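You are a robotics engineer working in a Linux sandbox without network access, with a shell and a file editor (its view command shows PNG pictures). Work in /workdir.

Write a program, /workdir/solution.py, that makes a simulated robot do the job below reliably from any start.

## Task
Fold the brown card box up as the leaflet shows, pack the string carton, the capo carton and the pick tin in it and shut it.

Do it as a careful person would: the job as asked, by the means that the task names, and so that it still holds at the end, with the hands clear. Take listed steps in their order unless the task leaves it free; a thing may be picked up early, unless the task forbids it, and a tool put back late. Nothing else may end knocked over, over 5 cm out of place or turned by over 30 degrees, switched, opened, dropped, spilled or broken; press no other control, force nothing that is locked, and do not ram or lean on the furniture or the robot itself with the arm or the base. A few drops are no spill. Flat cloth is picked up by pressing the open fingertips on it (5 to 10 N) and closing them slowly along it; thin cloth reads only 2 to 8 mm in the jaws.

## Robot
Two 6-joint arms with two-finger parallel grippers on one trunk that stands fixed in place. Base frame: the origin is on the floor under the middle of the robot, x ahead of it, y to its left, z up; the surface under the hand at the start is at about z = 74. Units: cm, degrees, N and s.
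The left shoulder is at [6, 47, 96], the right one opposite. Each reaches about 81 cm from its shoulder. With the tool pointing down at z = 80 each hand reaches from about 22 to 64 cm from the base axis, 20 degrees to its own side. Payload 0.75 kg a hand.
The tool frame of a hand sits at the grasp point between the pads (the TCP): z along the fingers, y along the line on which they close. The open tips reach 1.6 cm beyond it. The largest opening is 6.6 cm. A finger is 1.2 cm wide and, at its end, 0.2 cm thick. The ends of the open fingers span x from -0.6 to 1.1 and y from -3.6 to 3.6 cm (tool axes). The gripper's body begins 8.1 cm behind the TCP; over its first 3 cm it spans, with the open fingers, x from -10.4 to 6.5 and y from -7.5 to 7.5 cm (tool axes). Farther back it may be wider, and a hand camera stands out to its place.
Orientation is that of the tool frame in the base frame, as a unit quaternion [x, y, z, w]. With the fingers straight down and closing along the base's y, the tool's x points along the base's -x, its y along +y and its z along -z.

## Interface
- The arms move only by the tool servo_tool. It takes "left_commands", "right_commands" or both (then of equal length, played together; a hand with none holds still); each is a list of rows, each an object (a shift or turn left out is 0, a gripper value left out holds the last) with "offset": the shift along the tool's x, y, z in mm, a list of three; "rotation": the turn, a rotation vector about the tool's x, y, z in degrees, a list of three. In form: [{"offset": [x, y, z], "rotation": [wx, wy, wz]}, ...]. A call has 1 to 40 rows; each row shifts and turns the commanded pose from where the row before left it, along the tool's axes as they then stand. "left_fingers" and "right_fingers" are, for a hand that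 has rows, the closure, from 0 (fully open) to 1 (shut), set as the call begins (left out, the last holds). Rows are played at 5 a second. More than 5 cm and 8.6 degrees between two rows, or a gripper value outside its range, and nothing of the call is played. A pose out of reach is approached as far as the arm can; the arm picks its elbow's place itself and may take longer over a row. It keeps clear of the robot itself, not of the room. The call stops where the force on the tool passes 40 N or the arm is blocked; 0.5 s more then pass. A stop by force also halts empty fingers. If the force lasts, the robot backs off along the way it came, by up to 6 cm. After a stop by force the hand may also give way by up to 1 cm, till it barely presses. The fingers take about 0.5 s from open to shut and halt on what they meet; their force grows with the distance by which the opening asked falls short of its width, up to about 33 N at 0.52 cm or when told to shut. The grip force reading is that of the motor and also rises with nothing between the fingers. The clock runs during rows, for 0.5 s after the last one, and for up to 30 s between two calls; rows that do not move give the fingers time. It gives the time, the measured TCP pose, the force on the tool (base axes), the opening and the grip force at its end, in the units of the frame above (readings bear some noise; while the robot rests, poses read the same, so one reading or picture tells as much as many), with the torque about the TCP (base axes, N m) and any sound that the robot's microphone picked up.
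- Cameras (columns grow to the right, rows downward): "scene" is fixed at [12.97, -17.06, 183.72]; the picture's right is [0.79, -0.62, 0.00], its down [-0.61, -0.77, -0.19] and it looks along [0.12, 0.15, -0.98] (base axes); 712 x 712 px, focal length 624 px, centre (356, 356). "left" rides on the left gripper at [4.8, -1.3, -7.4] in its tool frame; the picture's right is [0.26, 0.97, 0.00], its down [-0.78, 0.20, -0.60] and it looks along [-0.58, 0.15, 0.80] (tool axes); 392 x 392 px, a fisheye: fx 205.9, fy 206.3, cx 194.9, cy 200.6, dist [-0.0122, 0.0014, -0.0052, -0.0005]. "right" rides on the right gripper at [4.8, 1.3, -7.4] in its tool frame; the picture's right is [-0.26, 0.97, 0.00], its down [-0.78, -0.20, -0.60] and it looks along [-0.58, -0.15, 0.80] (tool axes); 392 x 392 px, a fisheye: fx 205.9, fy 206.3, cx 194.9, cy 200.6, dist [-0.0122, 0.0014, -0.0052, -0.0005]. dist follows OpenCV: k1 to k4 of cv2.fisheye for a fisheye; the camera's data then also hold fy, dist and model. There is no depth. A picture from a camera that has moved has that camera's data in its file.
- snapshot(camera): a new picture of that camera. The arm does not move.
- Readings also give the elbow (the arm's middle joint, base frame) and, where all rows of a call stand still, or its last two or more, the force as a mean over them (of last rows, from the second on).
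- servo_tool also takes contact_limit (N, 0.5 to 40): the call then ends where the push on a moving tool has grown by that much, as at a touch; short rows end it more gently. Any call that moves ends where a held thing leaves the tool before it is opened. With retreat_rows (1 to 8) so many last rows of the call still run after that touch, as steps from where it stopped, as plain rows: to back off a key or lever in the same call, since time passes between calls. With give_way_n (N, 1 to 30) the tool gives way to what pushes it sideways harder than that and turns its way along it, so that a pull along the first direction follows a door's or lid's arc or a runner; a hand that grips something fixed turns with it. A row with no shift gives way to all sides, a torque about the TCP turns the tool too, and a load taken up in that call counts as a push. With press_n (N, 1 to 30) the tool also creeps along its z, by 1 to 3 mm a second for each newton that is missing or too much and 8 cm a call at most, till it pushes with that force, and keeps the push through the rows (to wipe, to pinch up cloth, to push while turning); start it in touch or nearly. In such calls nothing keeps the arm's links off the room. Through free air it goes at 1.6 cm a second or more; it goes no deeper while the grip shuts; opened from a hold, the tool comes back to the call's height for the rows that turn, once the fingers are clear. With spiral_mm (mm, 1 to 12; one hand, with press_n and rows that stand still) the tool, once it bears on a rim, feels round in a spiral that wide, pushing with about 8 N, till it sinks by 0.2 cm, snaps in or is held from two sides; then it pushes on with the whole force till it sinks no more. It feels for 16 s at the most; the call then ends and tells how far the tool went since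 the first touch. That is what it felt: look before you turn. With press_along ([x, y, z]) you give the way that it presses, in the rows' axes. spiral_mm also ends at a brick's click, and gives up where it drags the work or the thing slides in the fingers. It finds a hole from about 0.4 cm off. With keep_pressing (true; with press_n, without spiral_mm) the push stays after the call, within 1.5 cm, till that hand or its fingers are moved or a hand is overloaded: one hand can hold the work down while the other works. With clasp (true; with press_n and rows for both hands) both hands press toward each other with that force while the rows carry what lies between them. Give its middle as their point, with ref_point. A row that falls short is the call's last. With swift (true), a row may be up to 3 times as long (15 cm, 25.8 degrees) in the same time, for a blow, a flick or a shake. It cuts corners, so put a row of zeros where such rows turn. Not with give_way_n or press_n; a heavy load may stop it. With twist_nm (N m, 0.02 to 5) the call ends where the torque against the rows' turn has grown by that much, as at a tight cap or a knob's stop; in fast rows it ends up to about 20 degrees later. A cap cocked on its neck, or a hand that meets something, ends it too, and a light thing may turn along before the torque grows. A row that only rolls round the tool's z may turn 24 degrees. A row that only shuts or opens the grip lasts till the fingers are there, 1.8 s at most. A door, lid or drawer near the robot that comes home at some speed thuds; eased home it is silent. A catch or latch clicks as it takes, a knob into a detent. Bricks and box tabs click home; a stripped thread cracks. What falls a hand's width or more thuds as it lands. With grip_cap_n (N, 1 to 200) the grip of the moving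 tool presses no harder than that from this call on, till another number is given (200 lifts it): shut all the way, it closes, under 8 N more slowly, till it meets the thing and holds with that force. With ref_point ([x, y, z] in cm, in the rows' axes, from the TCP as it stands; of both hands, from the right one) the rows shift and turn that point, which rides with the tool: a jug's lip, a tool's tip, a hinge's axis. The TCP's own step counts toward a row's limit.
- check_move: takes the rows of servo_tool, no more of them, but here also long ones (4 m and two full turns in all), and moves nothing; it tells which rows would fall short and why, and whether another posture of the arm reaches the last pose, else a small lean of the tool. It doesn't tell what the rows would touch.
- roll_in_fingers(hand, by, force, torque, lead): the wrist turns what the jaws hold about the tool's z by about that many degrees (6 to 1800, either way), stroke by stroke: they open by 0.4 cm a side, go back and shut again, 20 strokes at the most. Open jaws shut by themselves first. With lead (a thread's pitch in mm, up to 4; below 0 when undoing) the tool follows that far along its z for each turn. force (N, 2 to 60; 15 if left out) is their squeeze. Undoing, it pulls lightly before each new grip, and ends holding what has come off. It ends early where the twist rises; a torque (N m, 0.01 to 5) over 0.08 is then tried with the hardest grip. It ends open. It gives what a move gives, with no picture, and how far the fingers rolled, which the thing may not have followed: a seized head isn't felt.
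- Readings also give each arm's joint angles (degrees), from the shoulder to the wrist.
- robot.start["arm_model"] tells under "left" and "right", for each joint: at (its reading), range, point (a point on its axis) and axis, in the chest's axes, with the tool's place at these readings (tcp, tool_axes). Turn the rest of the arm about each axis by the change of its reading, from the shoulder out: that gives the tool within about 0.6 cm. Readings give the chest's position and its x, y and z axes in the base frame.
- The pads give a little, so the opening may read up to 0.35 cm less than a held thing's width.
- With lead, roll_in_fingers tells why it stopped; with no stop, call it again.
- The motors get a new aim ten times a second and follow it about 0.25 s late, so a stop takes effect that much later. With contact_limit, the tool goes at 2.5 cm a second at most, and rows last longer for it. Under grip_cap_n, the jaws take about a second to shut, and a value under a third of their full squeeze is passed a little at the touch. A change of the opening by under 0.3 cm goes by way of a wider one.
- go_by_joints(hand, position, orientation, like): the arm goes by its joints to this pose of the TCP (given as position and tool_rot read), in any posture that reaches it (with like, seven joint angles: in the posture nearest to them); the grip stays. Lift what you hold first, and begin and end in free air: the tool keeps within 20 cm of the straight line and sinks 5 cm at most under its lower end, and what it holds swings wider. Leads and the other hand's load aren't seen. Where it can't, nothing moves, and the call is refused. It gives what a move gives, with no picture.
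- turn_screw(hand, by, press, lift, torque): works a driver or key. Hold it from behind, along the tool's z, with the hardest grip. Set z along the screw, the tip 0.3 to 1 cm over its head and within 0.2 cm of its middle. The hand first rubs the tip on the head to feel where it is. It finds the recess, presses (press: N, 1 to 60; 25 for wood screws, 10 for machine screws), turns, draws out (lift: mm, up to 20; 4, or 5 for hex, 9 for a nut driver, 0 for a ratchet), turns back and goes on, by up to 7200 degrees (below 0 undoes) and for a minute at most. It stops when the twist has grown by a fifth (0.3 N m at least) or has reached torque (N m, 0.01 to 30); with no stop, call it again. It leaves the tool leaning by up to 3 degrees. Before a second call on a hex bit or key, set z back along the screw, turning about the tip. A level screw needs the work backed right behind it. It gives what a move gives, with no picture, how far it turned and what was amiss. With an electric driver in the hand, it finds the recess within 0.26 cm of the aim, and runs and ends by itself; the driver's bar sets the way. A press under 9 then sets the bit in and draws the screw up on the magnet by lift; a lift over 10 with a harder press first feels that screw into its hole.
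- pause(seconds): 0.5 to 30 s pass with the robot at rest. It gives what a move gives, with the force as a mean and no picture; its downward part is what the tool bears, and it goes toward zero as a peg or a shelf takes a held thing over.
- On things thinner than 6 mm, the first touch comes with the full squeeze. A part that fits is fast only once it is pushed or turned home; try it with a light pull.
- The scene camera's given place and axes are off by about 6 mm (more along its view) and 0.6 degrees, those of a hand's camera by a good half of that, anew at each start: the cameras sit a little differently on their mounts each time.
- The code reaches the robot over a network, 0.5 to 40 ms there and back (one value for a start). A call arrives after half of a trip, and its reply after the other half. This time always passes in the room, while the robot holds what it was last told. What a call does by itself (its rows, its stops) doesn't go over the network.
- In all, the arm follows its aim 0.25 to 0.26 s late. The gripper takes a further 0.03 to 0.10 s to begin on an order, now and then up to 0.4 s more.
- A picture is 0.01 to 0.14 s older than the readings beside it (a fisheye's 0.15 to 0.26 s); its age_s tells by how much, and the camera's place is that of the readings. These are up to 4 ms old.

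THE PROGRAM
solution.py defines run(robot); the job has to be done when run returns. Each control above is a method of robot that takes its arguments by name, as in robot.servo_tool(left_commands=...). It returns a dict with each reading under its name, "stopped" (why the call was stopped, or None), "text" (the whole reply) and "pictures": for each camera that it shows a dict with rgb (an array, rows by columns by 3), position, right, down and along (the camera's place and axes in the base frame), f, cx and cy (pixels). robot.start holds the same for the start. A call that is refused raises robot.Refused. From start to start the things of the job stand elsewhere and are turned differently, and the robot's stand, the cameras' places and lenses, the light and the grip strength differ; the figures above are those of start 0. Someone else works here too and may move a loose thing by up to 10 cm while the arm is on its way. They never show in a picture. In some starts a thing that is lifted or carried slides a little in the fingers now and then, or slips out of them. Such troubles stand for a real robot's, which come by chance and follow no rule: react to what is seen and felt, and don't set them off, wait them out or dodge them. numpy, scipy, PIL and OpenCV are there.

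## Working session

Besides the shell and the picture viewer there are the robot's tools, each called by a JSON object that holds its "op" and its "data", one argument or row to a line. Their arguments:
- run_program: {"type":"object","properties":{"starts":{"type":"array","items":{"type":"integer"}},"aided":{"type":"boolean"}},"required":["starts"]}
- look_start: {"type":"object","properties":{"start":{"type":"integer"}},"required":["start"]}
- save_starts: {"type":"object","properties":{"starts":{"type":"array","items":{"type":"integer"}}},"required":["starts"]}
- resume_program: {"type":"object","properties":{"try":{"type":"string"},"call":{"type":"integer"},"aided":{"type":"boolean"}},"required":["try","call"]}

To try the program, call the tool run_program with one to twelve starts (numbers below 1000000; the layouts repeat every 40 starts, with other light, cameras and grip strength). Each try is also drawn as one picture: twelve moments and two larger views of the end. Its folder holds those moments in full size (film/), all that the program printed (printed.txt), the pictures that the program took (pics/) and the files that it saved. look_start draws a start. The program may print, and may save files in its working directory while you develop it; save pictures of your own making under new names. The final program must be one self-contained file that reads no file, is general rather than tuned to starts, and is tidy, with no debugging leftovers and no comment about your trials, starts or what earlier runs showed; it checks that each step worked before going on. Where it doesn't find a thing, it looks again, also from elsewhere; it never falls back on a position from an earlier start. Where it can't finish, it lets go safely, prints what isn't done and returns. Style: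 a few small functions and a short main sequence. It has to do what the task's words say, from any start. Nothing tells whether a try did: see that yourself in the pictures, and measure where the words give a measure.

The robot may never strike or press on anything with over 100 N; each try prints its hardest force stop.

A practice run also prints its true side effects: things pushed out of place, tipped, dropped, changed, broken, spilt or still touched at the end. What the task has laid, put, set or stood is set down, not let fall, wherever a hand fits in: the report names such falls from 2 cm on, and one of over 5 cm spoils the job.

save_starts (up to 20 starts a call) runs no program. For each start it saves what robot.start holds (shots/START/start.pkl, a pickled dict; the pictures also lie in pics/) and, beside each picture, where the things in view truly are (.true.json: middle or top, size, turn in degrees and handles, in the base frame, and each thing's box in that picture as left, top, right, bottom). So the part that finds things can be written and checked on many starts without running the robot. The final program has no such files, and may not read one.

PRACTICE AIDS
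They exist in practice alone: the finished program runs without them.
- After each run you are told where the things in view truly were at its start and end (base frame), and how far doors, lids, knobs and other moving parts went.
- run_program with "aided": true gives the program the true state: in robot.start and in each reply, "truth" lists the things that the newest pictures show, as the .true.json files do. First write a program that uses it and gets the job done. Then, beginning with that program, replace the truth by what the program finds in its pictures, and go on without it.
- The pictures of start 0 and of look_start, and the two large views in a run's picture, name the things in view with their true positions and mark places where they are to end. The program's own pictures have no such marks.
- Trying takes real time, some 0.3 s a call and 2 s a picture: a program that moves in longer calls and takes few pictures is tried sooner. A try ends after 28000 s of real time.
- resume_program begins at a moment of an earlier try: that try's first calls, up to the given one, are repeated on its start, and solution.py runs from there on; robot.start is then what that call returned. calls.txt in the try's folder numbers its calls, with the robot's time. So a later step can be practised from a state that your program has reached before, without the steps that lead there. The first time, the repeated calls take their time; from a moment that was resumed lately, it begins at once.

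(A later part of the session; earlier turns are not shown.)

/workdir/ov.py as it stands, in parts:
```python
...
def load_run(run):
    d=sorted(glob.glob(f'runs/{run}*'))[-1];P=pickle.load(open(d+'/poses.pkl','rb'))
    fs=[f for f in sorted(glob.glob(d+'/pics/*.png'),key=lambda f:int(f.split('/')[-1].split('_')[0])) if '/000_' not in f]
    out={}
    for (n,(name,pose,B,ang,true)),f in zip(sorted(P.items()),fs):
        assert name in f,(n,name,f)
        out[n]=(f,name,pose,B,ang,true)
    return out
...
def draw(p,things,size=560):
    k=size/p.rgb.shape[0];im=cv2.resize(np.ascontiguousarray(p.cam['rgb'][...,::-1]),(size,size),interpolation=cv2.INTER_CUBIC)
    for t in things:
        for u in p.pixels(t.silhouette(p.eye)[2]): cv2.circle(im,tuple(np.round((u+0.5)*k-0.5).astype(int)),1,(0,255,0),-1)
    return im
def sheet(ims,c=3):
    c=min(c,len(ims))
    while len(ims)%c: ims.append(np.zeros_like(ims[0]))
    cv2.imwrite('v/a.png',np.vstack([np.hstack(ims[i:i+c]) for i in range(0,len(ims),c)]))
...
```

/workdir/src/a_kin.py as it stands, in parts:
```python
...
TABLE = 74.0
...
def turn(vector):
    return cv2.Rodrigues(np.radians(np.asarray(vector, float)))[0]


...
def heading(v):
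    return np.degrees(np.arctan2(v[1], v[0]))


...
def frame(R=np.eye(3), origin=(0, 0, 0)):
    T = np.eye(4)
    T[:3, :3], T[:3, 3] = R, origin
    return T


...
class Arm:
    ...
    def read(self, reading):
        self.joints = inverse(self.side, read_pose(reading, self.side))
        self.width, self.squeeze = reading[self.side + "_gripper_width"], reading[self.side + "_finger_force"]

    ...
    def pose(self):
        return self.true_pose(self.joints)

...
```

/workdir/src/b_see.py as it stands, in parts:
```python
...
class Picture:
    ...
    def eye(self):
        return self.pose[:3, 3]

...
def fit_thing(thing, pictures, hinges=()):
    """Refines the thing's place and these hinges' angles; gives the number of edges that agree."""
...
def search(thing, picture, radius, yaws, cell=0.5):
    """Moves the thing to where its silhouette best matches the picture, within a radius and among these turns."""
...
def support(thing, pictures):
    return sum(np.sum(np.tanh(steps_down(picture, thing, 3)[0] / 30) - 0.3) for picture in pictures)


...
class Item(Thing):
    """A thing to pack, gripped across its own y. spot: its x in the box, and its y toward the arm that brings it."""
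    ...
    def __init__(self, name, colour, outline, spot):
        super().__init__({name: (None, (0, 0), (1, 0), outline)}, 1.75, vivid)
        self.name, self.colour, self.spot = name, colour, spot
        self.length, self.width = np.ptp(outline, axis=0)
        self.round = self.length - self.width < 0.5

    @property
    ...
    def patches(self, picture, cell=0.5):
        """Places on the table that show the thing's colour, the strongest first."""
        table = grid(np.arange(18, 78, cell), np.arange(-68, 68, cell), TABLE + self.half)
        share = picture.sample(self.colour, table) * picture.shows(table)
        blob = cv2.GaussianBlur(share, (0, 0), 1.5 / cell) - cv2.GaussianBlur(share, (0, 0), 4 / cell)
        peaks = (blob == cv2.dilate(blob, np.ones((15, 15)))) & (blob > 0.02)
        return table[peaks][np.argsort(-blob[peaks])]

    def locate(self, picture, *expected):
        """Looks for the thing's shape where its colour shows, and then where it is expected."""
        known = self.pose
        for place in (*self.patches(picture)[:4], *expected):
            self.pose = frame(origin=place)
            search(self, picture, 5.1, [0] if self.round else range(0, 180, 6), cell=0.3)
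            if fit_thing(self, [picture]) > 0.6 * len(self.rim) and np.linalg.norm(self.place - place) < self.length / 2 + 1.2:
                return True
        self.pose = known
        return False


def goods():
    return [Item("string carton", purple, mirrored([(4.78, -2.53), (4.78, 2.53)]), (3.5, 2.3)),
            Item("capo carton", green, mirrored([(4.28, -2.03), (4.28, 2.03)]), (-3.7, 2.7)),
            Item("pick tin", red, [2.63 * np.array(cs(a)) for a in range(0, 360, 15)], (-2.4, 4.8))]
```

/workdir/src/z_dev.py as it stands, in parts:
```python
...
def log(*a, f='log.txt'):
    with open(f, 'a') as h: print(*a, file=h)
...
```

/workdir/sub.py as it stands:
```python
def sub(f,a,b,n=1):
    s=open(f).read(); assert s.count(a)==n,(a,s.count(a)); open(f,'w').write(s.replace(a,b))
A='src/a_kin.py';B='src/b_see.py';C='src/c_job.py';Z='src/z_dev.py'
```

```bash
cd /workdir && sed -n 1,40p src/b_see.py; sed -n '/^def steps_down/,/^class Item/p' src/b_see.py
```

```text
# ---------------------------------------------------------------- seeing

class Picture:
    def __init__(self, cam, pose):
        self.cam, self.pose, self.tinted = cam, pose, {}
        self.rgb = cv2.GaussianBlur(cam["rgb"].astype(np.float32), (0, 0), 0.7)
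        self.fisheye = cam.get("model") == "fisheye"

    @property
    def eye(self):
        return self.pose[:3, 3]

    def pixels(self, points):
        cam, (x, y, z) = self.cam, np.moveaxis(apply(np.linalg.inv(self.pose), points), -1, 0)
        if self.fisheye:
            r = np.hypot(x, y) + 1e-9
            t = np.minimum(np.arctan2(r, z), 1.4)
            scale = t * np.polyval([*cam["dist"][::-1], 1], t * t) / r
        else:
            scale = 1 / np.maximum(z, 1)
        return np.stack([cam["cx"] + cam["f"] * scale * x, cam["cy"] + cam.get("fy", cam["f"]) * scale * y], -1)

    def shows(self, points):
        uv, size = self.pixels(points), np.array(self.rgb.shape[1::-1])
        inside = ((uv > 3) & (uv < size - 4)).all(-1)
        return inside & (np.linalg.norm(uv / size - 0.5, axis=-1) < 0.53) if self.fisheye else inside

    def sample(self, tint, points):
        if tint not in self.tinted:
            self.tinted[tint] = np.float32(tint(*np.moveaxis(self.rgb, -1, 0)))
        return cv2.remap(self.tinted[tint], np.float32(self.pixels(points)), None, cv2.INTER_LINEAR)


def grid(x, y, z):
    return np.stack(np.meshgrid(x, y, [z], indexing="ij"), -1)[:, :, 0]


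class Thing:
def steps_down(picture, thing, reach):
    """Looks across the silhouette for the strongest step down of the thing's tint, within so many pixels."""
    part, local, points, out = thing.silhouette(picture.eye)
    pixel = out * np.linalg.norm(points - picture.eye, axis=1, keepdims=True) / picture.cam["f"]
    offsets = np.arange(-reach, reach + 0.1, 0.25)
    profile = picture.sample(thing.tint, points[:, None] + pixel[:, None] * offsets[:, None])
    drop = profile[:, :-8] - profile[:, 8:]
    edge = points + pixel * offsets[4:-4][drop.argmax(1), None]
    planes = unit(np.cross(np.cross(points - picture.eye, out), edge - picture.eye)) @ picture.pose[:3, :3]
    shown = picture.shows(points) & picture.shows(edge)
    return drop.max(1)[shown], (part[shown], local[shown], planes[shown])


def find_edges(picture, thing, reach):
    drop, edges = steps_down(picture, thing, reach if picture.fisheye else max(3, reach / 2))
    return [e[drop > 15] for e in edges]


def misfit(picture, thing, edges):
    """How many pixels each rim point lies off the plane through the camera and the edge that was found for it."""
    part, local, planes = edges
    return picture.cam["f"] * dot(planes, unit(apply(np.linalg.inv(picture.pose), thing.placed(part, local))))


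def fit(thing, pictures, change, spread, reaches=(16, 8, 4, 3), most=np.inf):
    """Finds the change, of about the given spread, that lays the silhouette on the edges. Gives those that agree."""
    def errors(v):
        change(v)
        return np.concatenate([misfit(picture, thing, e) for picture, e in zip(pictures, edges)] + [v / spread])
    v = np.zeros(len(spread))
    for reach in reaches:
        edges = [find_edges(picture, thing, reach) for picture in pictures]
        v = least_squares(errors, v, bounds=(-most, most), loss="cauchy", f_scale=reach / 6, xtol=1e-3, ftol=1e-4).x
        change(v)
    return [[e[np.abs(misfit(picture, thing, found)) < thing.blur] for e in found] for picture, found in zip(pictures, edges)]


def fit_thing(thing, pictures, hinges=()):
    """Refines the thing's place and these hinges' angles; gives the number of edges that agree."""
    pose, angles = thing.pose, thing.angles

    def change(v):
        thing.pose = slid(pose, v)
        thing.angles = {**angles, **{name: angles[name] + a for name, a in zip(hinges, v[3:])}}
    return sum(len(part) for part, *_ in fit(thing, pictures, change, np.array([0.5, 0.5, 1.5] + [2.0] * len(hinges))))


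def fit_camera(thing, picture, most=np.inf):
    pose = picture.pose

    def change(v):
        picture.pose = pose @ nudge(v)
    return fit(thing, [picture], change, np.repeat([10, 1], 3), (20, 12, 6, 4, 3), most)[0]


def search(thing, picture, radius, yaws, cell=0.5):
    """Moves the thing to where its silhouette best matches the picture, within a radius and among these turns."""
    start, size, n = thing.pose, int((np.abs(thing.rim).max() + 4) / cell), int(radius / cell)
    span = cell * np.arange(-size - n, size + n + 1)
    table = grid(start[0, 3] + span, start[1, 3] + span, TABLE)
    slope = np.stack(np.gradient(cv2.GaussianBlur(picture.sample(thing.tint, table), (0, 0), 1.2), cell), -1)
    slope *= (cv2.erode(np.uint8(picture.shows(table)), np.ones((7, 7))) / (np.linalg.norm(slope, axis=-1) + 8))[..., None]
    found = []
    for yaw in yaws:
        thing.pose = slid(start, (0, 0, yaw))
        *_, points, out = thing.silhouette(picture.eye)
        cast = picture.eye + (points - picture.eye) * (TABLE - picture.eye[2]) / (points[:, 2:] - picture.eye[2])
        at = np.round((cast - start[:3, 3])[:, :2] / cell).astype(int)
        kept = np.abs(at).max(1) <= size
        template = np.zeros((2 * size + 1, 2 * size + 1, 2), np.float32)
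        np.add.at(template, tuple(at[kept].T + size), -unit(out[kept, :2]))
        score = cv2.matchTemplate(np.float32(slope), template, cv2.TM_CCORR)
        found.append((score.max(), *cell * (np.array(np.unravel_index(score.argmax(), score.shape)) - n), yaw))
    thing.pose = slid(start, max(found)[1:])


def support(thing, pictures):
    return sum(np.sum(np.tanh(steps_down(picture, thing, 3)[0] / 30) - 0.3) for picture in pictures)


# ---------------------------------------------------------------- the things

def mirrored(points):
    return list(points) + [(-x, y) for x, y in points[::-1]]


def blank_panels():
    """The flat blank: x across it, toward the robot once it is placed, and y toward the lid."""
    panels = {"base": (None, (0, 0), (1, 0), mirrored([(9.65, -8.65), (9.65, 8.65)])),
              "front": ("base", (-5, -8.65), (-1, 0), mirrored([(9.78, -13.97), (9.78, -8.65)])),
              "top": ("front", (0, -13.97), (-1, 0), mirrored([(9.38, -14.62), (9.38, -13.97)])),
              "inner": ("top", (-5, -14.62), (-1, 0), mirrored([(9.1, -19.87), (9.38, -14.62)])),
              "back": ("base", (0, 8.65), (1, 0), mirrored([(9.78, 8.65), (9.78, 13.96)])),
              "lid": ("back", (0, 13.96), (1, 0), mirrored([(9.2, 13.96), (9.2, 30.26)])),
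              "flap": ("lid", (0, 30.26), (1, 0), mirrored([(8.8, 30.26), (7.6, 34.75)]))}
    side = [(9.65, -8.31), (15, -8.31), (15, 8.31), (9.65, 8.31)]
    ear = [(10.02, 8.31), (14.82, 8.31), (14.82, 12.35), (13.85, 14.3), (10.02, 14.3)]
    wing = [(9.2, 14.6), (10.8, 15.3), (12.05, 16.55), (13.05, 18.1), (13.78, 19.7), (13.78, 27.8), (9.2, 29.65)]
    for s, where in ((1, "near"), (-1, "far")):
        panels[f"{where} side"] = ("base", (9.65 * s, -5.5), (0, -s), [(x * s, y) for x, y in side])
        panels[f"{where} wing"] = ("lid", (9.2 * s, 25.5), (0, -s), [(x * s, y) for x, y in wing])
        for e, end in ((-1, "front"), (1, "back")):
            panels[f"{where} {end} ear"] = (f"{where} side", (9.65 * s, 8.31 * e), (e, 0), [(x * s, y * e) for x, y in ear])
    return panels


def brown(r, g, b):
    return 1.25 * r - b


def vivid(r, g, b):
    """High where a colour is bright or strong, but not the card's."""
    top, low = np.maximum(np.maximum(r, g), b), np.minimum(np.minimum(r, g), b)
    return 100 * np.log(np.maximum(2 * top - low - 4 * np.maximum(0, np.minimum(r, g) - b), 0) + 30)


def purple(r, g, b):
    return (b > np.minimum(1.3 * g + 10, g + 35)) & (r > np.minimum(1.08 * g, g + 8))


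def green(r, g, b):
    return (g > np.minimum(1.25 * r + 8, r + 35)) & (g > 0.95 * b)


def red(r, g, b):
    return (r > np.minimum(1.5 * g + 15, g + 40)) & (np.abs(g - b) < 0.3 * (r - g) + 3)


class Item(Thing):
```

```bash
cd /workdir && cat ov.py; ls runs/084_start3/pics | tail -8; grep -n "^def slid" -A8 src/a_kin.py; grep -n "^def turn" -A3 src/a_kin.py; grep -n "^def heading" -A3 src/a_kin.py; for s in 3 12 16 6 11 0; do echo == $s; sed -n '/DROPPED/,$p' runs/084_start$s/log.txt | grep "locate\|DROPPED" | head -7 | cut -c1-110; done
```

```text
# ov.py run call... : overlay of the model at the time of the picture
import sys,glob,json,pickle
for f in ('src/a_kin.py','src/b_see.py','src/c_job.py'): exec(open(f).read())
np.set_printoptions(precision=2,suppress=True,linewidth=200)
def load_run(run):
    d=sorted(glob.glob(f'runs/{run}*'))[-1];P=pickle.load(open(d+'/poses.pkl','rb'))
    fs=[f for f in sorted(glob.glob(d+'/pics/*.png'),key=lambda f:int(f.split('/')[-1].split('_')[0])) if '/000_' not in f]
    out={}
    for (n,(name,pose,B,ang,true)),f in zip(sorted(P.items()),fs):
        assert name in f,(n,name,f)
        out[n]=(f,name,pose,B,ang,true)
    return out
def get(R,n):
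    f,name,pose,B,ang,true=R[n];cam=json.load(open(f[:-4]+'.json'));cam['rgb']=cv2.imread(f)[...,::-1]
    box=Thing(blank_panels(),CARD,brown);box.pose,box.angles=B,dict(ang)
    return Picture(cam,pose),box,true
def draw(p,things,size=560):
    k=size/p.rgb.shape[0];im=cv2.resize(np.ascontiguousarray(p.cam['rgb'][...,::-1]),(size,size),interpolation=cv2.INTER_CUBIC)
    for t in things:
        for u in p.pixels(t.silhouette(p.eye)[2]): cv2.circle(im,tuple(np.round((u+0.5)*k-0.5).astype(int)),1,(0,255,0),-1)
    return im
def sheet(ims,c=3):
    c=min(c,len(ims))
    while len(ims)%c: ims.append(np.zeros_like(ims[0]))
    cv2.imwrite('v/a.png',np.vstack([np.hstack(ims[i:i+c]) for i in range(0,len(ims),c)]))
if __name__=='__main__':
    R=load_run(sys.argv[1]);ims=[]
    for n in map(int,sys.argv[2:]):
        n=min(R,key=lambda k:abs(k-n));p,box,true=get(R,n);im=draw(p,[box]);cv2.putText(im,f'{n} {R[n][1]}',(4,16),0,0.55,(0,255,255),2);ims.append(im)
    sheet(ims)
666_scene.json
666_scene.png
667_left.json
667_left.png
669_right.json
669_right.png
679_scene.json
679_scene.png
95:def slid(T, v):
96-    """The frame T moved along the table by (x, y, yaw)."""
97-    return frame(rz(v[2]) @ T[:3, :3], T[:3, 3] + [v[0], v[1], 0])
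98-
99-
100:def slide(A, B):
101-    return np.array([*(B - A)[:2, 3], heading(B[:3, :3] @ A[0, :3])])
102-
103-
104-# ---------------------------------------------------------------- the arms
105-
106-SAG = np.array([0, 0.13, 0.27, 0, 0, 0])
107-DRAG = np.array([0.22, 0.18, 0.3, 0.15, 0.17, 0.25])
108-DRAG_PER_LOAD = np.array([0, 0.075, 0.045, 0, 0, 0])
41:def turn(vector):
42-    return cv2.Rodrigues(np.radians(np.asarray(vector, float)))[0]
43-
44-
57:def heading(v):
58-    return np.degrees(np.arctan2(v[1], v[0]))
59-
60-
== 3
DROPPED string carton (0, 28, 'y') [ 0.01 27.9   2.96] yaw -83.0 tilt 25
555 locate string carton scene True [ 42.12 -28.36  74.88] 97 err [ 0.42 -1.06] 0
558 locate string carton right False
568 locate string carton scene True [ 42.11 -28.35  74.88] 97 err [ 0.41 -1.05] 0
571 locate string carton right False
581 locate string carton scene True [ 42.12 -28.34  74.88] 97 err [ 0.42 -1.04] 0
584 locate string carton right False
== 12
DROPPED string carton (-10.2, 20, 'y') [-12.15  20.     2.36] yaw 97.0 tilt 90
518 locate string carton scene True [ 51.74 -18.48  74.88] 96 err [-0.36 -0.18] -1
521 locate string carton right False
530 locate string carton right False
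540 locate string carton scene False
541 locate string carton left False
542 locate string carton right True [ 60.25 -43.    74.88] 88 err [ 1.85 -0.9 ] -5
== 16
DROPPED string carton (-3, 32.5, 'y') [-2.9  34.3   3.46] yaw 99.0 tilt 39
566 locate string carton scene False
567 locate string carton left False
568 locate string carton right False
570 locate string carton scene True [ 46.84 -33.98  74.88] 94 err [ 0.84 -1.38] -5
572 locate string carton right False
582 locate string carton scene False
== 6
DROPPED string carton (-7.5, 3, 'x') [-7.23  3.56  3.96] yaw 7.0 tilt 42
509 locate string carton scene True [46.37 -1.29 74.88] 12 err [0.87 0.71] 5
509 locate capo carton scene False
510 locate capo carton left False
511 locate capo carton right False
513 locate capo carton scene True [ 44.93 -41.26  74.88] 84 err [-0.27 -0.26] -6
515 locate capo carton right True [ 44.72 -41.15  74.88] 90 err [-0.48 -0.15] 0
== 11
DROPPED string carton (-8.3, 22, 'y') [-6.77 22.45  2.66] yaw 96.0 tilt 90
535 locate string carton scene False
536 locate string carton left False
537 locate string carton right True [ 49.3  -20.19  74.88] 96 err [1.9  0.41] 0
542 locate string carton right False
556 locate string carton right False
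== 0
DROPPED string carton (-10.2, 20, 'y') [-14.02  20.17   0.66] yaw -89.0 tilt 180
498 locate string carton scene True [ 55.33 -17.63  74.88] 91 err [1.33 0.17] 0
501 locate string carton right True [ 54.91 -17.67  74.88] 91 err [0.91 0.13] 0
509 locate string carton right True [ 56.98 -42.09  74.88] 90 err [0.78 0.21] 0
523 locate capo carton scene True [ 39.87 -47.56  74.88] 18 err [ 0.97 -0.36] 1
526 locate capo carton right True [ 39.68 -47.09  74.88] 17 err [0.78 0.11] 0
DROPPED capo carton (-3, 32.5, 'y') [-2.12 33.92  3.76] yaw -84.0 tilt 53
```

```bash
cd /workdir && cat > t31.py <<'E'
from ov import *
import re,time
def cases(run):
    d=sorted(glob.glob(f'runs/{run}*'))[-1];R=load_run(run);st={};out=[];scene=None
    for l in open(d+'/log.txt'):
        for m in re.finditer(r'(stri|capo|pick)\[(.*?)\]y(-?\d+)(?:t(\d+))?',l): st[m[1]]=(np.array(m[2].split(),float),int(m[3]),int(m[4] or 0))
        m=re.match(r'(\d+) locate (\w+ \w+) (\w+) (\w+)',l)
        if m and m[2][:4] in st and 8<st[m[2][:4]][2]<172: out.append((int(m[1]),m[2],m[3],m[4],st[m[2][:4]]))
    return R,out
if __name__=='__main__':
    ims=[]
    for run in ('084_start3','084_start12','084_start16','084_start6','084_start11','084_start0','082_start1/','082_start25'):
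        R,C=cases(run.rstrip('/') if not run.endswith('/') else run)
        print(run,[(c[0],c[1][:4],c[2][0],c[3][0],c[4][2]) for c in C][:14])
E
sed -i "s#d=sorted(glob.glob(f'runs/{run}\*'))\[-1\];P=#d=(glob.glob(f'runs/{run}') or sorted(glob.glob(f'runs/{run}*')))[-1];P=#" ov.py; sed -i "s#d=sorted(glob.glob(f'runs/{run}\*'))\[-1\];R=#d=f'runs/{run}';R=#; s#082_start1/#082_start1#" t31.py; python3 t31.py
```

```text
084_start3 [(555, 'stri', 's', 'T', 25), (558, 'stri', 'r', 'F', 25), (568, 'stri', 's', 'T', 25), (571, 'stri', 'r', 'F', 25), (581, 'stri', 's', 'T', 25), (584, 'stri', 'r', 'F', 25), (594, 'stri', 's', 'T', 25), (597, 'stri', 'r', 'F', 25), (607, 'stri', 's', 'T', 25), (610, 'stri', 'r', 'F', 25), (620, 'stri', 's', 'T', 25), (623, 'stri', 'r', 'F', 25), (633, 'stri', 's', 'T', 25), (636, 'stri', 'r', 'F', 25)]
084_start12 [(518, 'stri', 's', 'T', 90), (521, 'stri', 'r', 'F', 90), (530, 'stri', 'r', 'F', 90), (540, 'stri', 's', 'F', 90), (541, 'stri', 'l', 'F', 90), (542, 'stri', 'r', 'T', 90), (544, 'stri', 'r', 'F', 90), (554, 'stri', 's', 'F', 90), (555, 'stri', 'l', 'F', 90), (556, 'stri', 'r', 'T', 90), (558, 'stri', 'r', 'F', 90), (568, 'stri', 's', 'F', 90), (569, 'stri', 'l', 'F', 90), (570, 'stri', 'r', 'T', 90)]
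084_start16 [(566, 'stri', 's', 'F', 39), (567, 'stri', 'l', 'F', 39), (568, 'stri', 'r', 'F', 39), (570, 'stri', 's', 'T', 39), (572, 'stri', 'r', 'F', 39), (582, 'stri', 's', 'F', 39), (583, 'stri', 'l', 'F', 39), (584, 'stri', 'r', 'F', 39), (586, 'stri', 's', 'T', 39), (588, 'stri', 'r', 'F', 39), (598, 'stri', 's', 'F', 39), (599, 'stri', 'l', 'F', 39), (600, 'stri', 'r', 'T', 39), (602, 'stri', 'r', 'F', 39)]
084_start6 [(509, 'stri', 's', 'T', 42), (535, 'capo', 's', 'F', 28), (536, 'capo', 'l', 'F', 28), (537, 'capo', 'r', 'T', 28), (539, 'capo', 'r', 'T', 28)]
084_start11 [(535, 'stri', 's', 'F', 90), (536, 'stri', 'l', 'F', 90), (537, 'stri', 'r', 'T', 90), (542, 'stri', 'r', 'F', 90), (556, 'stri', 'r', 'F', 90)]
084_start0 [(544, 'capo', 's', 'F', 53), (545, 'capo', 'l', 'F', 53), (546, 'capo', 'r', 'T', 53), (548, 'capo', 'r', 'F', 53), (555, 'capo', 'r', 'T', 40), (577, 'capo', 's', 'F', 29), (578, 'capo', 'l', 'F', 29), (579, 'capo', 'r', 'F', 29), (581, 'capo', 's', 'T', 29), (583, 'capo', 'r', 'T', 29)]
082_start1 [(544, 'stri', 's', 'T', 29), (550, 'stri', 'r', 'F', 29), (561, 'stri', 'r', 'F', 90), (571, 'stri', 's', 'F', 90), (572, 'stri', 'l', 'F', 90), (573, 'stri', 'r', 'F', 90), (575, 'stri', 's', 'F', 90), (576, 'stri', 'l', 'F', 90), (577, 'stri', 'r', 'F', 90), (579, 'stri', 's', 'F', 90), (580, 'stri', 'l', 'F', 90), (581, 'stri', 'r', 'F', 90), (583, 'stri', 's', 'F', 90), (584, 'stri', 'l', 'F', 90)]
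082_start25 [(823, 'stri', 's', 'F', 63), (825, 'stri', 'l', 'F', 63), (824, 'stri', 'r', 'T', 63), (827, 'stri', 'r', 'F', 63), (854, 'stri', 's', 'F', 41), (855, 'stri', 'l', 'F', 41), (856, 'stri', 'r', 'F', 41), (858, 'stri', 's', 'F', 41), (859, 'stri', 'l', 'F', 41), (860, 'stri', 'r', 'F', 41), (862, 'stri', 's', 'F', 41), (863, 'stri', 'l', 'F', 41), (864, 'stri', 'r', 'F', 41), (866, 'stri', 's', 'F', 41)]
```

```bash
cd /workdir && cat > t32.py <<'E'
from t31 import *
POSTURES = [(0, 0), (90, 0), (0, 25), (0, 40), (0, 55)]
def posed(item, place, roll, tilt):
    R = turn([roll, tilt, 0])
    return frame(R, (*place[:2], TABLE + np.abs(R[2]) @ [item.length / 2, item.width / 2, item.half]))
def study(item, pictures, place):
    found = []
    for roll, tilt in POSTURES:
        best=None
        for picture in pictures:
            item.pose = posed(item, place, roll, tilt)
            search(item, picture, 4, range(0, 360 if tilt else 180, 8), cell=0.3)
            n = fit_thing(item, pictures)
            r=(support(item, pictures), n, roll, tilt, item.pose)
            if best is None or r[0]>best[0]: best=r
        found.append(best)
    return found
TESTS=[('084_start3',(555,558)),('084_start12',(518,521)),('084_start12',(540,544)),('084_start12',(540,542)),('084_start16',(570,572)),('084_start16',(566,568)),('084_start6',(535,537)),('084_start6',(535,539)),('084_start6',(509,511)),('084_start11',(535,537)),('084_start11',(535,542)),('084_start0',(544,546)),('084_start0',(544,548)),('082_start1',(544,550)),('082_start1',(571,573)),('082_start25',(823,824)),('082_start25',(854,856))]
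if __name__=='__main__':
  ims=[]
  for run,ns in TESTS:
    R,C=cases(run);c=[c for c in C if c[0]==ns[0]][0];item=[g for g in goods() if g.name==c[1]][0]
    ps=[get(R,n)[0] for n in ns];t0=time.time()
    pl=[p for q in ps for p in item.patches(q)[:1]]
    place=min(pl,key=lambda p:np.linalg.norm(p-c[4][0])) if pl else c[4][0]
    F=study(item,ps,place);b=max(F,key=lambda r:r[0]);item.pose=b[4]
    print(run,ns,'true',c[4][1:],'patch',[round(np.linalg.norm((p-c[4][0])[:2]),1) for p in pl],' '.join(f'{r[2]+r[3]}:{r[0]:.0f}/{r[1]}' for r in F),'err',item.place-c[4][0],round((heading(item.pose[:,0])-c[4][1]+90)%180-90),f'{time.time()-t0:.1f}s')
    ims.append(draw(ps[1],[item],330))
  sheet(ims,6)
E
python3 t32.py
```

```text
084_start3 (555, 558) true (-83, 25) patch [np.float64(1.8), np.float64(2.0)] 0:32/68 90:18/61 25:49/101 40:41/86 55:15/60 err [ 0.03 -0.11 -0.29] -1 1.6s
084_start12 (518, 521) true (97, 90) patch [np.float64(1.9), np.float64(0.9)] 0:36/55 90:73/113 25:35/71 40:34/64 55:26/49 err [0.04 0.1  0.03] -1 1.5s
084_start12 (540, 544) true (93, 90) patch [np.float64(1.1), np.float64(3.5)] 0:-1/37 90:56/98 25:3/40 40:3/34 55:22/43 err [-0.06 -0.02  0.03] 0 1.6s
084_start12 (540, 542) true (93, 90) patch [np.float64(1.1), np.float64(1.6)] 0:39/70 90:68/110 25:43/70 40:46/75 55:37/57 err [-0.14 -0.05  0.03] 0 1.3s
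084_start16 (570, 572) true (99, 39) patch [np.float64(2.6), np.float64(5.1)] 0:19/51 90:-3/28 25:36/77 40:58/114 55:37/78 err [0.2  0.12 0.14] 0 1.3s
084_start16 (566, 568) true (99, 39) patch [np.float64(2.6), np.float64(1.9)] 0:20/47 90:28/67 25:29/59 40:43/74 55:31/66 err [ 0.22 -0.02  0.14] 2 1.4s
084_start6 (535, 537) true (97, 28) patch [np.float64(3.7), np.float64(1.9)] 0:34/53 90:19/41 25:33/64 40:32/53 55:26/51 err [ 0.45 -0.4  -2.12] 11 1.2s
084_start6 (535, 539) true (97, 28) patch [np.float64(3.7), np.float64(4.2)] 0:20/42 90:20/52 25:34/64 40:30/56 55:7/34 err [-0.48 -0.21 -0.4 ] 0 1.7s
084_start6 (509, 511) true (7, 42) patch [np.float64(4.7), np.float64(2.8)] 0:46/84 90:25/54 25:52/90 40:52/88 55:53/81 err [-0.75 -0.09  0.32] -4 2.0s
084_start11 (535, 537) true (96, 90) patch [np.float64(2.5), np.float64(1.8)] 0:42/80 90:57/98 25:28/56 40:37/62 55:31/52 err [ 0.49  0.42 -0.27] 1 1.5s
084_start11 (535, 542) true (96, 90) patch [np.float64(2.5), np.float64(1.6)] 0:18/47 90:71/110 25:12/44 40:19/53 55:22/42 err [ 0.71  0.5  -0.27] 1 1.3s
084_start0 (544, 546) true (-84, 53) patch [np.float64(4.8)] 0:13/38 90:25/51 25:21/48 40:16/47 55:23/54 err [ 1.85 -0.03 -1.87] -71 1.3s
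084_start0 (544, 548) true (-84, 53) patch [np.float64(6.2)] 0:12/39 90:11/38 25:8/30 40:7/30 55:10/40 err [ 0.87  1.26 -3.03] -3 1.3s
082_start1 (544, 550) true (-127, 29) patch [np.float64(4.6), np.float64(5.2)] 0:18/58 90:17/50 25:42/100 40:29/76 55:14/49 err [ 0.05 -0.4  -0.79] -1 1.5s
082_start1 (571, 573) true (-117, 90) patch [np.float64(1.6), np.float64(4.0)] 0:13/47 90:57/108 25:15/42 40:12/37 55:14/45 err [ 0.01 -0.8  -0.27] -2 1.3s
082_start25 (823, 824) true (85, 63) patch [np.float64(3.3), np.float64(7.6)] 0:26/60 90:11/37 25:12/50 40:24/54 55:41/77 err [ 0.56 -0.07 -0.18] -4 1.5s
082_start25 (854, 856) true (85, 41) patch [np.float64(1.5)] 0:11/43 90:12/42 25:20/69 40:39/97 55:25/69 err [ 0.38 -0.37  0.04] -1 1.2s
```

View /workdir/v/a.png

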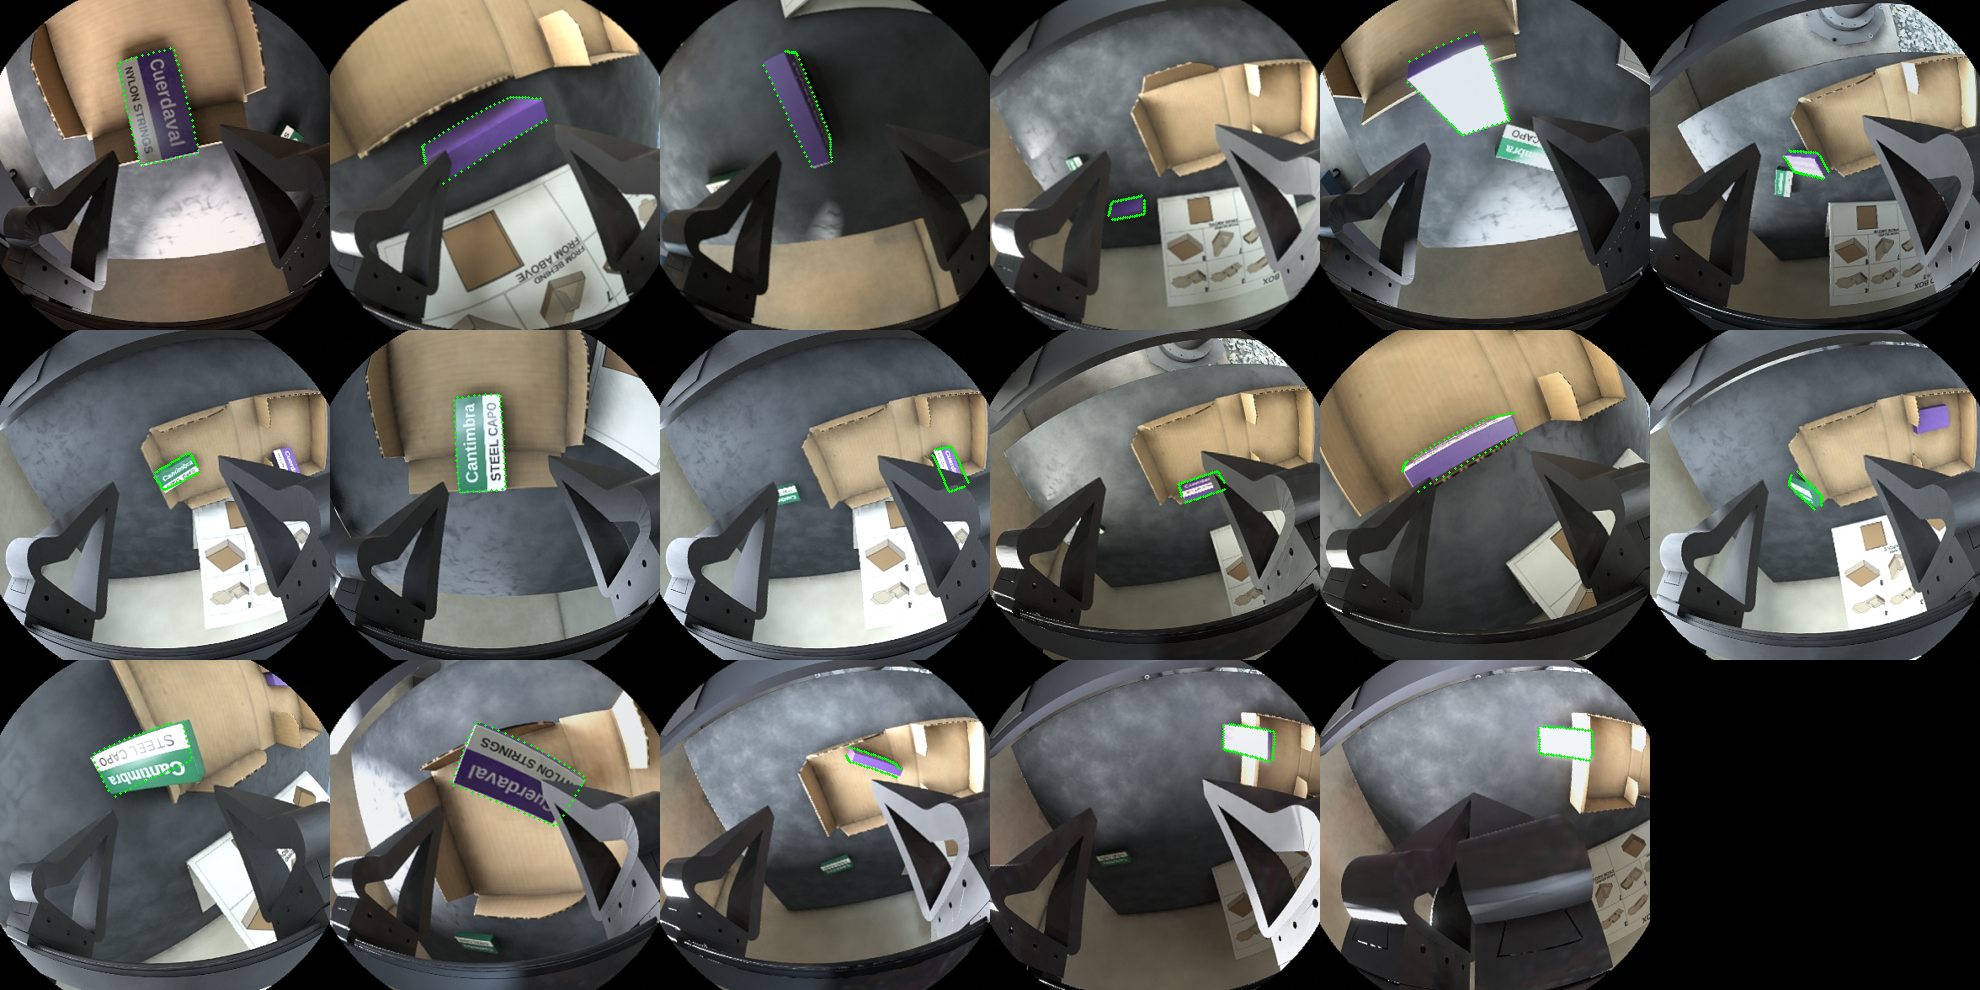

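```bash
cd /workdir
python3 - <<'E'
from sub import *
s=open(B).read()
a=s.index('    def locate(self, picture, *expected):'); b=s.index('def goods():')
s=s[:a]+'''    def match(self, picture, place, posture):
        """Lays the thing's shape, rolled and tilted so, on the picture near a place; gives the edges that agree and its pose."""
        R = turn([*posture, 0])
        self.pose = frame(R, (*place[:2], TABLE + np.abs(R[2]) @ self.reach))
        for radius in (5.1, 1.5) if any(posture) else (5.1,):
            search(self, picture, radius, range(0, 360 if posture[1] else 1 if self.round else 180, 6), cell=0.3)
        return fit_thing(self, [picture]) * (0.9 if any(posture) else 1), self.pose

    def locate(self, picture, *expected, postures=FLAT):
        """Looks for the thing's shape where its colour shows, and then where it is expected."""
        known = self.pose
        for place in (*self.patches(picture)[:4], *expected):
            count, self.pose = max((self.match(picture, place, posture) for posture in postures), key=lambda found: found[0])
            if count > 0.6 * len(self.rim) and np.linalg.norm((self.place - place)[:2]) < self.length / 2 + 1.2:
                return True
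        self.pose = known
        return False


'''+s[b:]
open(B,'w').write(s)
sub(B,'class Item(Thing):','FLAT, TIPPED = [(0, 0)], [(90, 0), (0, 22), (0, 33), (0, 45), (0, 58)]\n\n\nclass Item(Thing):')
sub(B,"        self.round = self.length - self.width < 0.5\n","        self.reach, self.round = np.array([self.length / 2, self.width / 2, self.half]), self.length - self.width < 0.5\n")
E
cat > t33.py <<'E'
from t31 import *
from multiprocessing import Pool
def job(a):
    run,n,name,cam,tr=a;R=load_run(run);item=[g for g in goods() if g.name==name][0];p=get(R,n)[0]
    close=p.eye[2]<96
    item.pose=frame(origin=(*(tr[0][:2]+[1,-1]),74.88));t0=time.time()
    ok=item.locate(p,*([item.place] if close else []),postures=FLAT+TIPPED)
    tilt=round(np.degrees(np.arccos(abs(item.pose[2,2]))))
    return f"{run} {n} {name[:4]} {cam} {'CLOSE' if close else 'far'} true {tr[2]} -> {ok} {tilt} err{item.place-tr[0]} {round((heading(item.pose[:,0])-tr[1]+90)%180-90)} {time.time()-t0:.1f}s"
A=[]
for run in ('084_start3','084_start12','084_start16','084_start6','084_start11','084_start0','082_start1','082_start25'):
    R,C=cases(run);seen=set()
    for n,name,cam,ok,tr in C:
        k=(name,cam,tr[2],tuple(np.round(tr[0]/3)),get(R,n)[0].eye[2]<96)
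        if k not in seen and cam!='left': seen.add(k);A.append((run,n,name,cam,tr))
with Pool(4) as P: print('\n'.join(P.map(job,A)))
E
nproc; python3 t33.py
```

```text
2
084_start3 555 stri scene far true 25 -> True 33 err[-0.07  0.12  0.24] -3 4.1s
084_start3 558 stri right CLOSE true 25 -> False 0 err[ 1.   -1.   -2.22] 83 6.5s
084_start12 518 stri scene far true 90 -> True 90 err[-0.05 -0.02  0.03] -1 3.0s
084_start12 521 stri right CLOSE true 90 -> True 90 err[0.05 0.12 0.03] -1 3.2s
084_start12 530 stri right CLOSE true 90 -> True 90 err[-0.02  0.18  0.03] 0 3.1s
084_start12 540 stri scene far true 90 -> True 90 err[-0.12  0.02  0.03] -1 3.1s
084_start12 542 stri right far true 90 -> True 90 err[-0.21 -0.12  0.03] 0 3.9s
084_start16 566 stri scene far true 39 -> True 58 err[-0.01  1.71  0.92] 8 3.6s
084_start16 568 stri right far true 39 -> True 33 err[ 0.63  0.13 -0.26] -7 3.2s
084_start16 572 stri right CLOSE true 39 -> True 45 err[0.17 0.25 0.4 ] 0 3.5s
084_start16 609 stri right CLOSE true 25 -> True 90 err[ 6.18 -0.81 -0.27] -67 6.0s
084_start16 631 stri scene far true 25 -> False 0 err[ 1.   -1.   -1.92] 84 3.1s
084_start16 633 stri right far true 25 -> False 0 err[ 1.   -1.   -1.92] 84 3.0s
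084_start16 643 stri right CLOSE true 25 -> True 22 err[ 0.2   0.08 -0.2 ] 0 3.0s
084_start16 695 capo scene far true 43 -> True 58 err[ 0.3  -0.38  0.29] 3 2.9s
084_start16 697 capo right far true 43 -> True 58 err[ 0.18 -0.55  0.29] 5 3.0s
084_start16 699 capo right CLOSE true 43 -> True 45 err[ 0.04  0.03 -0.15] -3 2.9s
084_start6 509 stri scene far true 42 -> True 0 err[ 0.87  0.71 -3.22] 5 2.7s
084_start6 535 capo scene far true 28 -> False 0 err[ 1.   -1.   -2.12] 83 2.8s
084_start6 537 capo right far true 28 -> True 22 err[-0.22 -0.32 -0.59] 2 3.0s
084_start6 539 capo right CLOSE true 28 -> True 33 err[-0.48 -0.06  0.06] 0 2.9s
084_start11 535 stri scene far true 90 -> True 90 err[ 0.48  0.41 -0.27] 1 2.9s
084_start11 537 stri right far true 90 -> True 58 err[-2.2  -1.25  1.72] -89 3.5s
084_start11 542 stri right CLOSE true 90 -> True 90 err[ 0.72  0.57 -0.27] 0 3.2s
084_start11 556 stri right CLOSE true 90 -> True 45 err[ 0.1  -1.76  1.2 ] -75 6.8s
084_start0 544 capo scene far true 53 -> False 0 err[ 1.   -1.   -3.02] 84 0.0s
084_start0 546 capo right far true 53 -> True 0 err[ 3.06 -0.42 -3.03] -49 3.1s
084_start0 548 capo right CLOSE true 53 -> True 45 err[ 0.76  0.5  -0.25] -1 3.0s
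084_start0 555 capo right CLOSE true 40 -> True 45 err[0.72 0.04 0.25] -1 3.2s
084_start0 577 capo scene far true 29 -> True 58 err[3.68 2.19 1.29] 30 3.5s
084_start0 579 capo right far true 29 -> True 58 err[-1.33 -0.38  1.29] 61 2.6s
084_start0 583 capo right CLOSE true 29 -> True 22 err[ 0.57 -0.21 -0.39] 1 3.7s
082_start1 544 stri scene far true 29 -> True 33 err[-0.03 -0.98 -0.26] -5 3.0s
082_start1 550 stri right CLOSE true 29 -> False 0 err[ 1.   -1.   -2.72] -53 6.4s
082_start1 561 stri right CLOSE true 90 -> True 90 err[ 0.13 -0.21 -0.27] -1 2.6s
082_start1 571 stri scene far true 90 -> True 90 err[ 0.04 -0.95 -0.27] -2 2.2s
082_start1 573 stri right far true 90 -> False 0 err[ 1.   -1.   -1.92] -63 3.1s
082_start25 823 stri scene far true 63 -> False 0 err[ 1.   -1.   -3.72] -85 2.7s
082_start25 824 stri right far true 63 -> True 58 err[ 0.52 -0.22 -0.08] -3 3.3s
082_start25 827 stri right CLOSE true 63 -> False 0 err[ 1.   -1.   -3.72] -85 4.8s
082_start25 854 stri scene far true 41 -> True 58 err[ 0.11 -0.8   0.82] 32 1.9s
082_start25 856 stri right far true 41 -> False 0 err[ 1.   -1.   -2.82] -85 0.0s
```

```bash
cd /workdir && cp old2/src_083/b_see.py src/b_see.py && cat > t34.py <<'E'
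from t31 import *
from multiprocessing import Pool
POSTURES = [(0, 0), (90, 0), (0, 22), (0, 33), (0, 45), (0, 58)]
def study(item, pictures, place):
    def match(picture, posture):
        R = turn([*posture, 0])
        item.pose = frame(R, (*place[:2], TABLE + np.abs(R[2]) @ [item.length / 2, item.width / 2, item.half]))
        for radius in (5.1, 1.5):
            search(item, picture, radius, range(0, 360 if posture[1] else 180, 8), cell=0.3)
        n=fit_thing(item, pictures)
        return support(item, pictures), n, posture, item.pose
    return [max((match(picture, posture) for picture in pictures),key=lambda r:r[0]) for posture in POSTURES]
TESTS=[('084_start3',(555,558)),('084_start12',(518,521)),('084_start12',(540,542,544)),('084_start16',(566,568,572)),('084_start16',(631,633,643)),('084_start16',(695,697,699)),('084_start6',(535,537,539)),('084_start6',(509,511)),('084_start11',(535,537,542)),('084_start0',(544,546,548)),('084_start0',(577,579,583)),('082_start1',(544,550)),('082_start1',(571,573,561)),('082_start25',(823,824,827)),('082_start25',(854,856))]
def job(a):
    run,ns=a
    R,C=cases(run);c=[c for c in C if c[0]==ns[0]][0];item=[g for g in goods() if g.name==c[1]][0]
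    ps=[get(R,n)[0] for n in ns];t0=time.time()
    pl=[p for q in ps[:2] for p in item.patches(q)[:1]]
    place=pl[0] if pl else c[4][0]
    F=study(item,ps,place);b=max(F,key=lambda r:r[0]);item.pose=b[3]
    return f"{run} {ns} true {c[4][2]} patch {[float(round(np.linalg.norm((p-c[4][0])[:2]),1)) for p in pl]} "+' '.join(f'{sum(r[2])}:{r[0]:.0f}' for r in F)+f" n{b[1]} err {item.place-c[4][0]} {round((heading(item.pose[:,0])-c[4][1]+90)%180-90)} {time.time()-t0:.1f}s"
with Pool(2) as P: print('\n'.join(P.map(job,TESTS)))
E
python3 t34.py
```

```text
084_start3 (555, 558) true 25 patch [1.8, 2.0] 0:32 90:16 22:48 33:48 45:40 58:28 n90 err [ 0.07 -0.24 -0.5 ] -1 3.5s
084_start12 (518, 521) true 90 patch [1.9, 0.9] 0:36 90:73 22:36 33:36 45:31 58:19 n114 err [0.04 0.11 0.03] -1 3.0s
084_start12 (540, 542, 544) true 90 patch [1.1, 1.6] 0:30 90:92 22:35 33:36 45:34 58:21 n154 err [-0.07 -0.08  0.03] 0 5.0s
084_start16 (566, 568, 572) true 39 patch [2.6, 1.9] 0:13 90:19 22:31 33:59 45:52 58:30 n120 err [ 0.22  0.02 -0.26] 0 5.0s
084_start16 (631, 633, 643) true 25 patch [3.4, 4.2] 0:5 90:4 22:28 33:15 45:7 58:14 n98 err [ 0.2   0.08 -0.2 ] 0 4.7s
084_start16 (695, 697, 699) true 43 patch [3.4, 3.4] 0:46 90:27 22:46 33:48 45:86 58:75 n138 err [ 0.21 -0.03 -0.15] 0 4.0s
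084_start6 (535, 537, 539) true 28 patch [3.7, 1.9] 0:35 90:35 22:65 33:67 45:47 58:31 n108 err [-0.49 -0.07  0.06] 0 5.9s
084_start6 (509, 511) true 42 patch [4.7, 2.8] 0:46 90:25 22:51 33:52 45:53 58:52 n84 err [-0.47 -0.04 -0.1 ] -3 2.9s
084_start11 (535, 537, 542) true 90 patch [2.5, 1.8] 0:47 90:91 22:23 33:33 45:30 58:46 n148 err [ 0.7   0.49 -0.27] 1 4.3s
084_start0 (544, 546, 548) true 53 patch [4.8] 0:14 90:13 22:17 33:20 45:42 58:47 n80 err [ 0.77 -0.12  0.19] 1 4.6s
084_start0 (577, 579, 583) true 29 patch [4.0, 2.6] 0:13 90:5 22:29 33:31 45:11 58:-8 n71 err [ 0.61 -0.05  0.26] 1 5.8s
082_start1 (544, 550) true 29 patch [4.6, 5.2] 0:17 90:17 22:40 33:38 45:24 58:15 n86 err [ 0.06 -0.54 -1.  ] 0 3.2s
082_start1 (571, 573, 561) true 90 patch [1.6, 4.0] 0:5 90:89 22:17 33:16 45:12 58:11 n162 err [-0.13 -0.72 -0.27] -2 4.3s
082_start25 (823, 824, 827) true 63 patch [3.3, 7.6] 0:28 90:14 22:26 33:24 45:41 58:63 n114 err [ 0.51 -0.2  -0.08] -2 4.4s
082_start25 (854, 856) true 41 patch [1.5] 0:11 90:30 22:18 33:29 45:36 58:21 n87 err [ 0.34 -0.32  0.3 ] 1 2.7s
```

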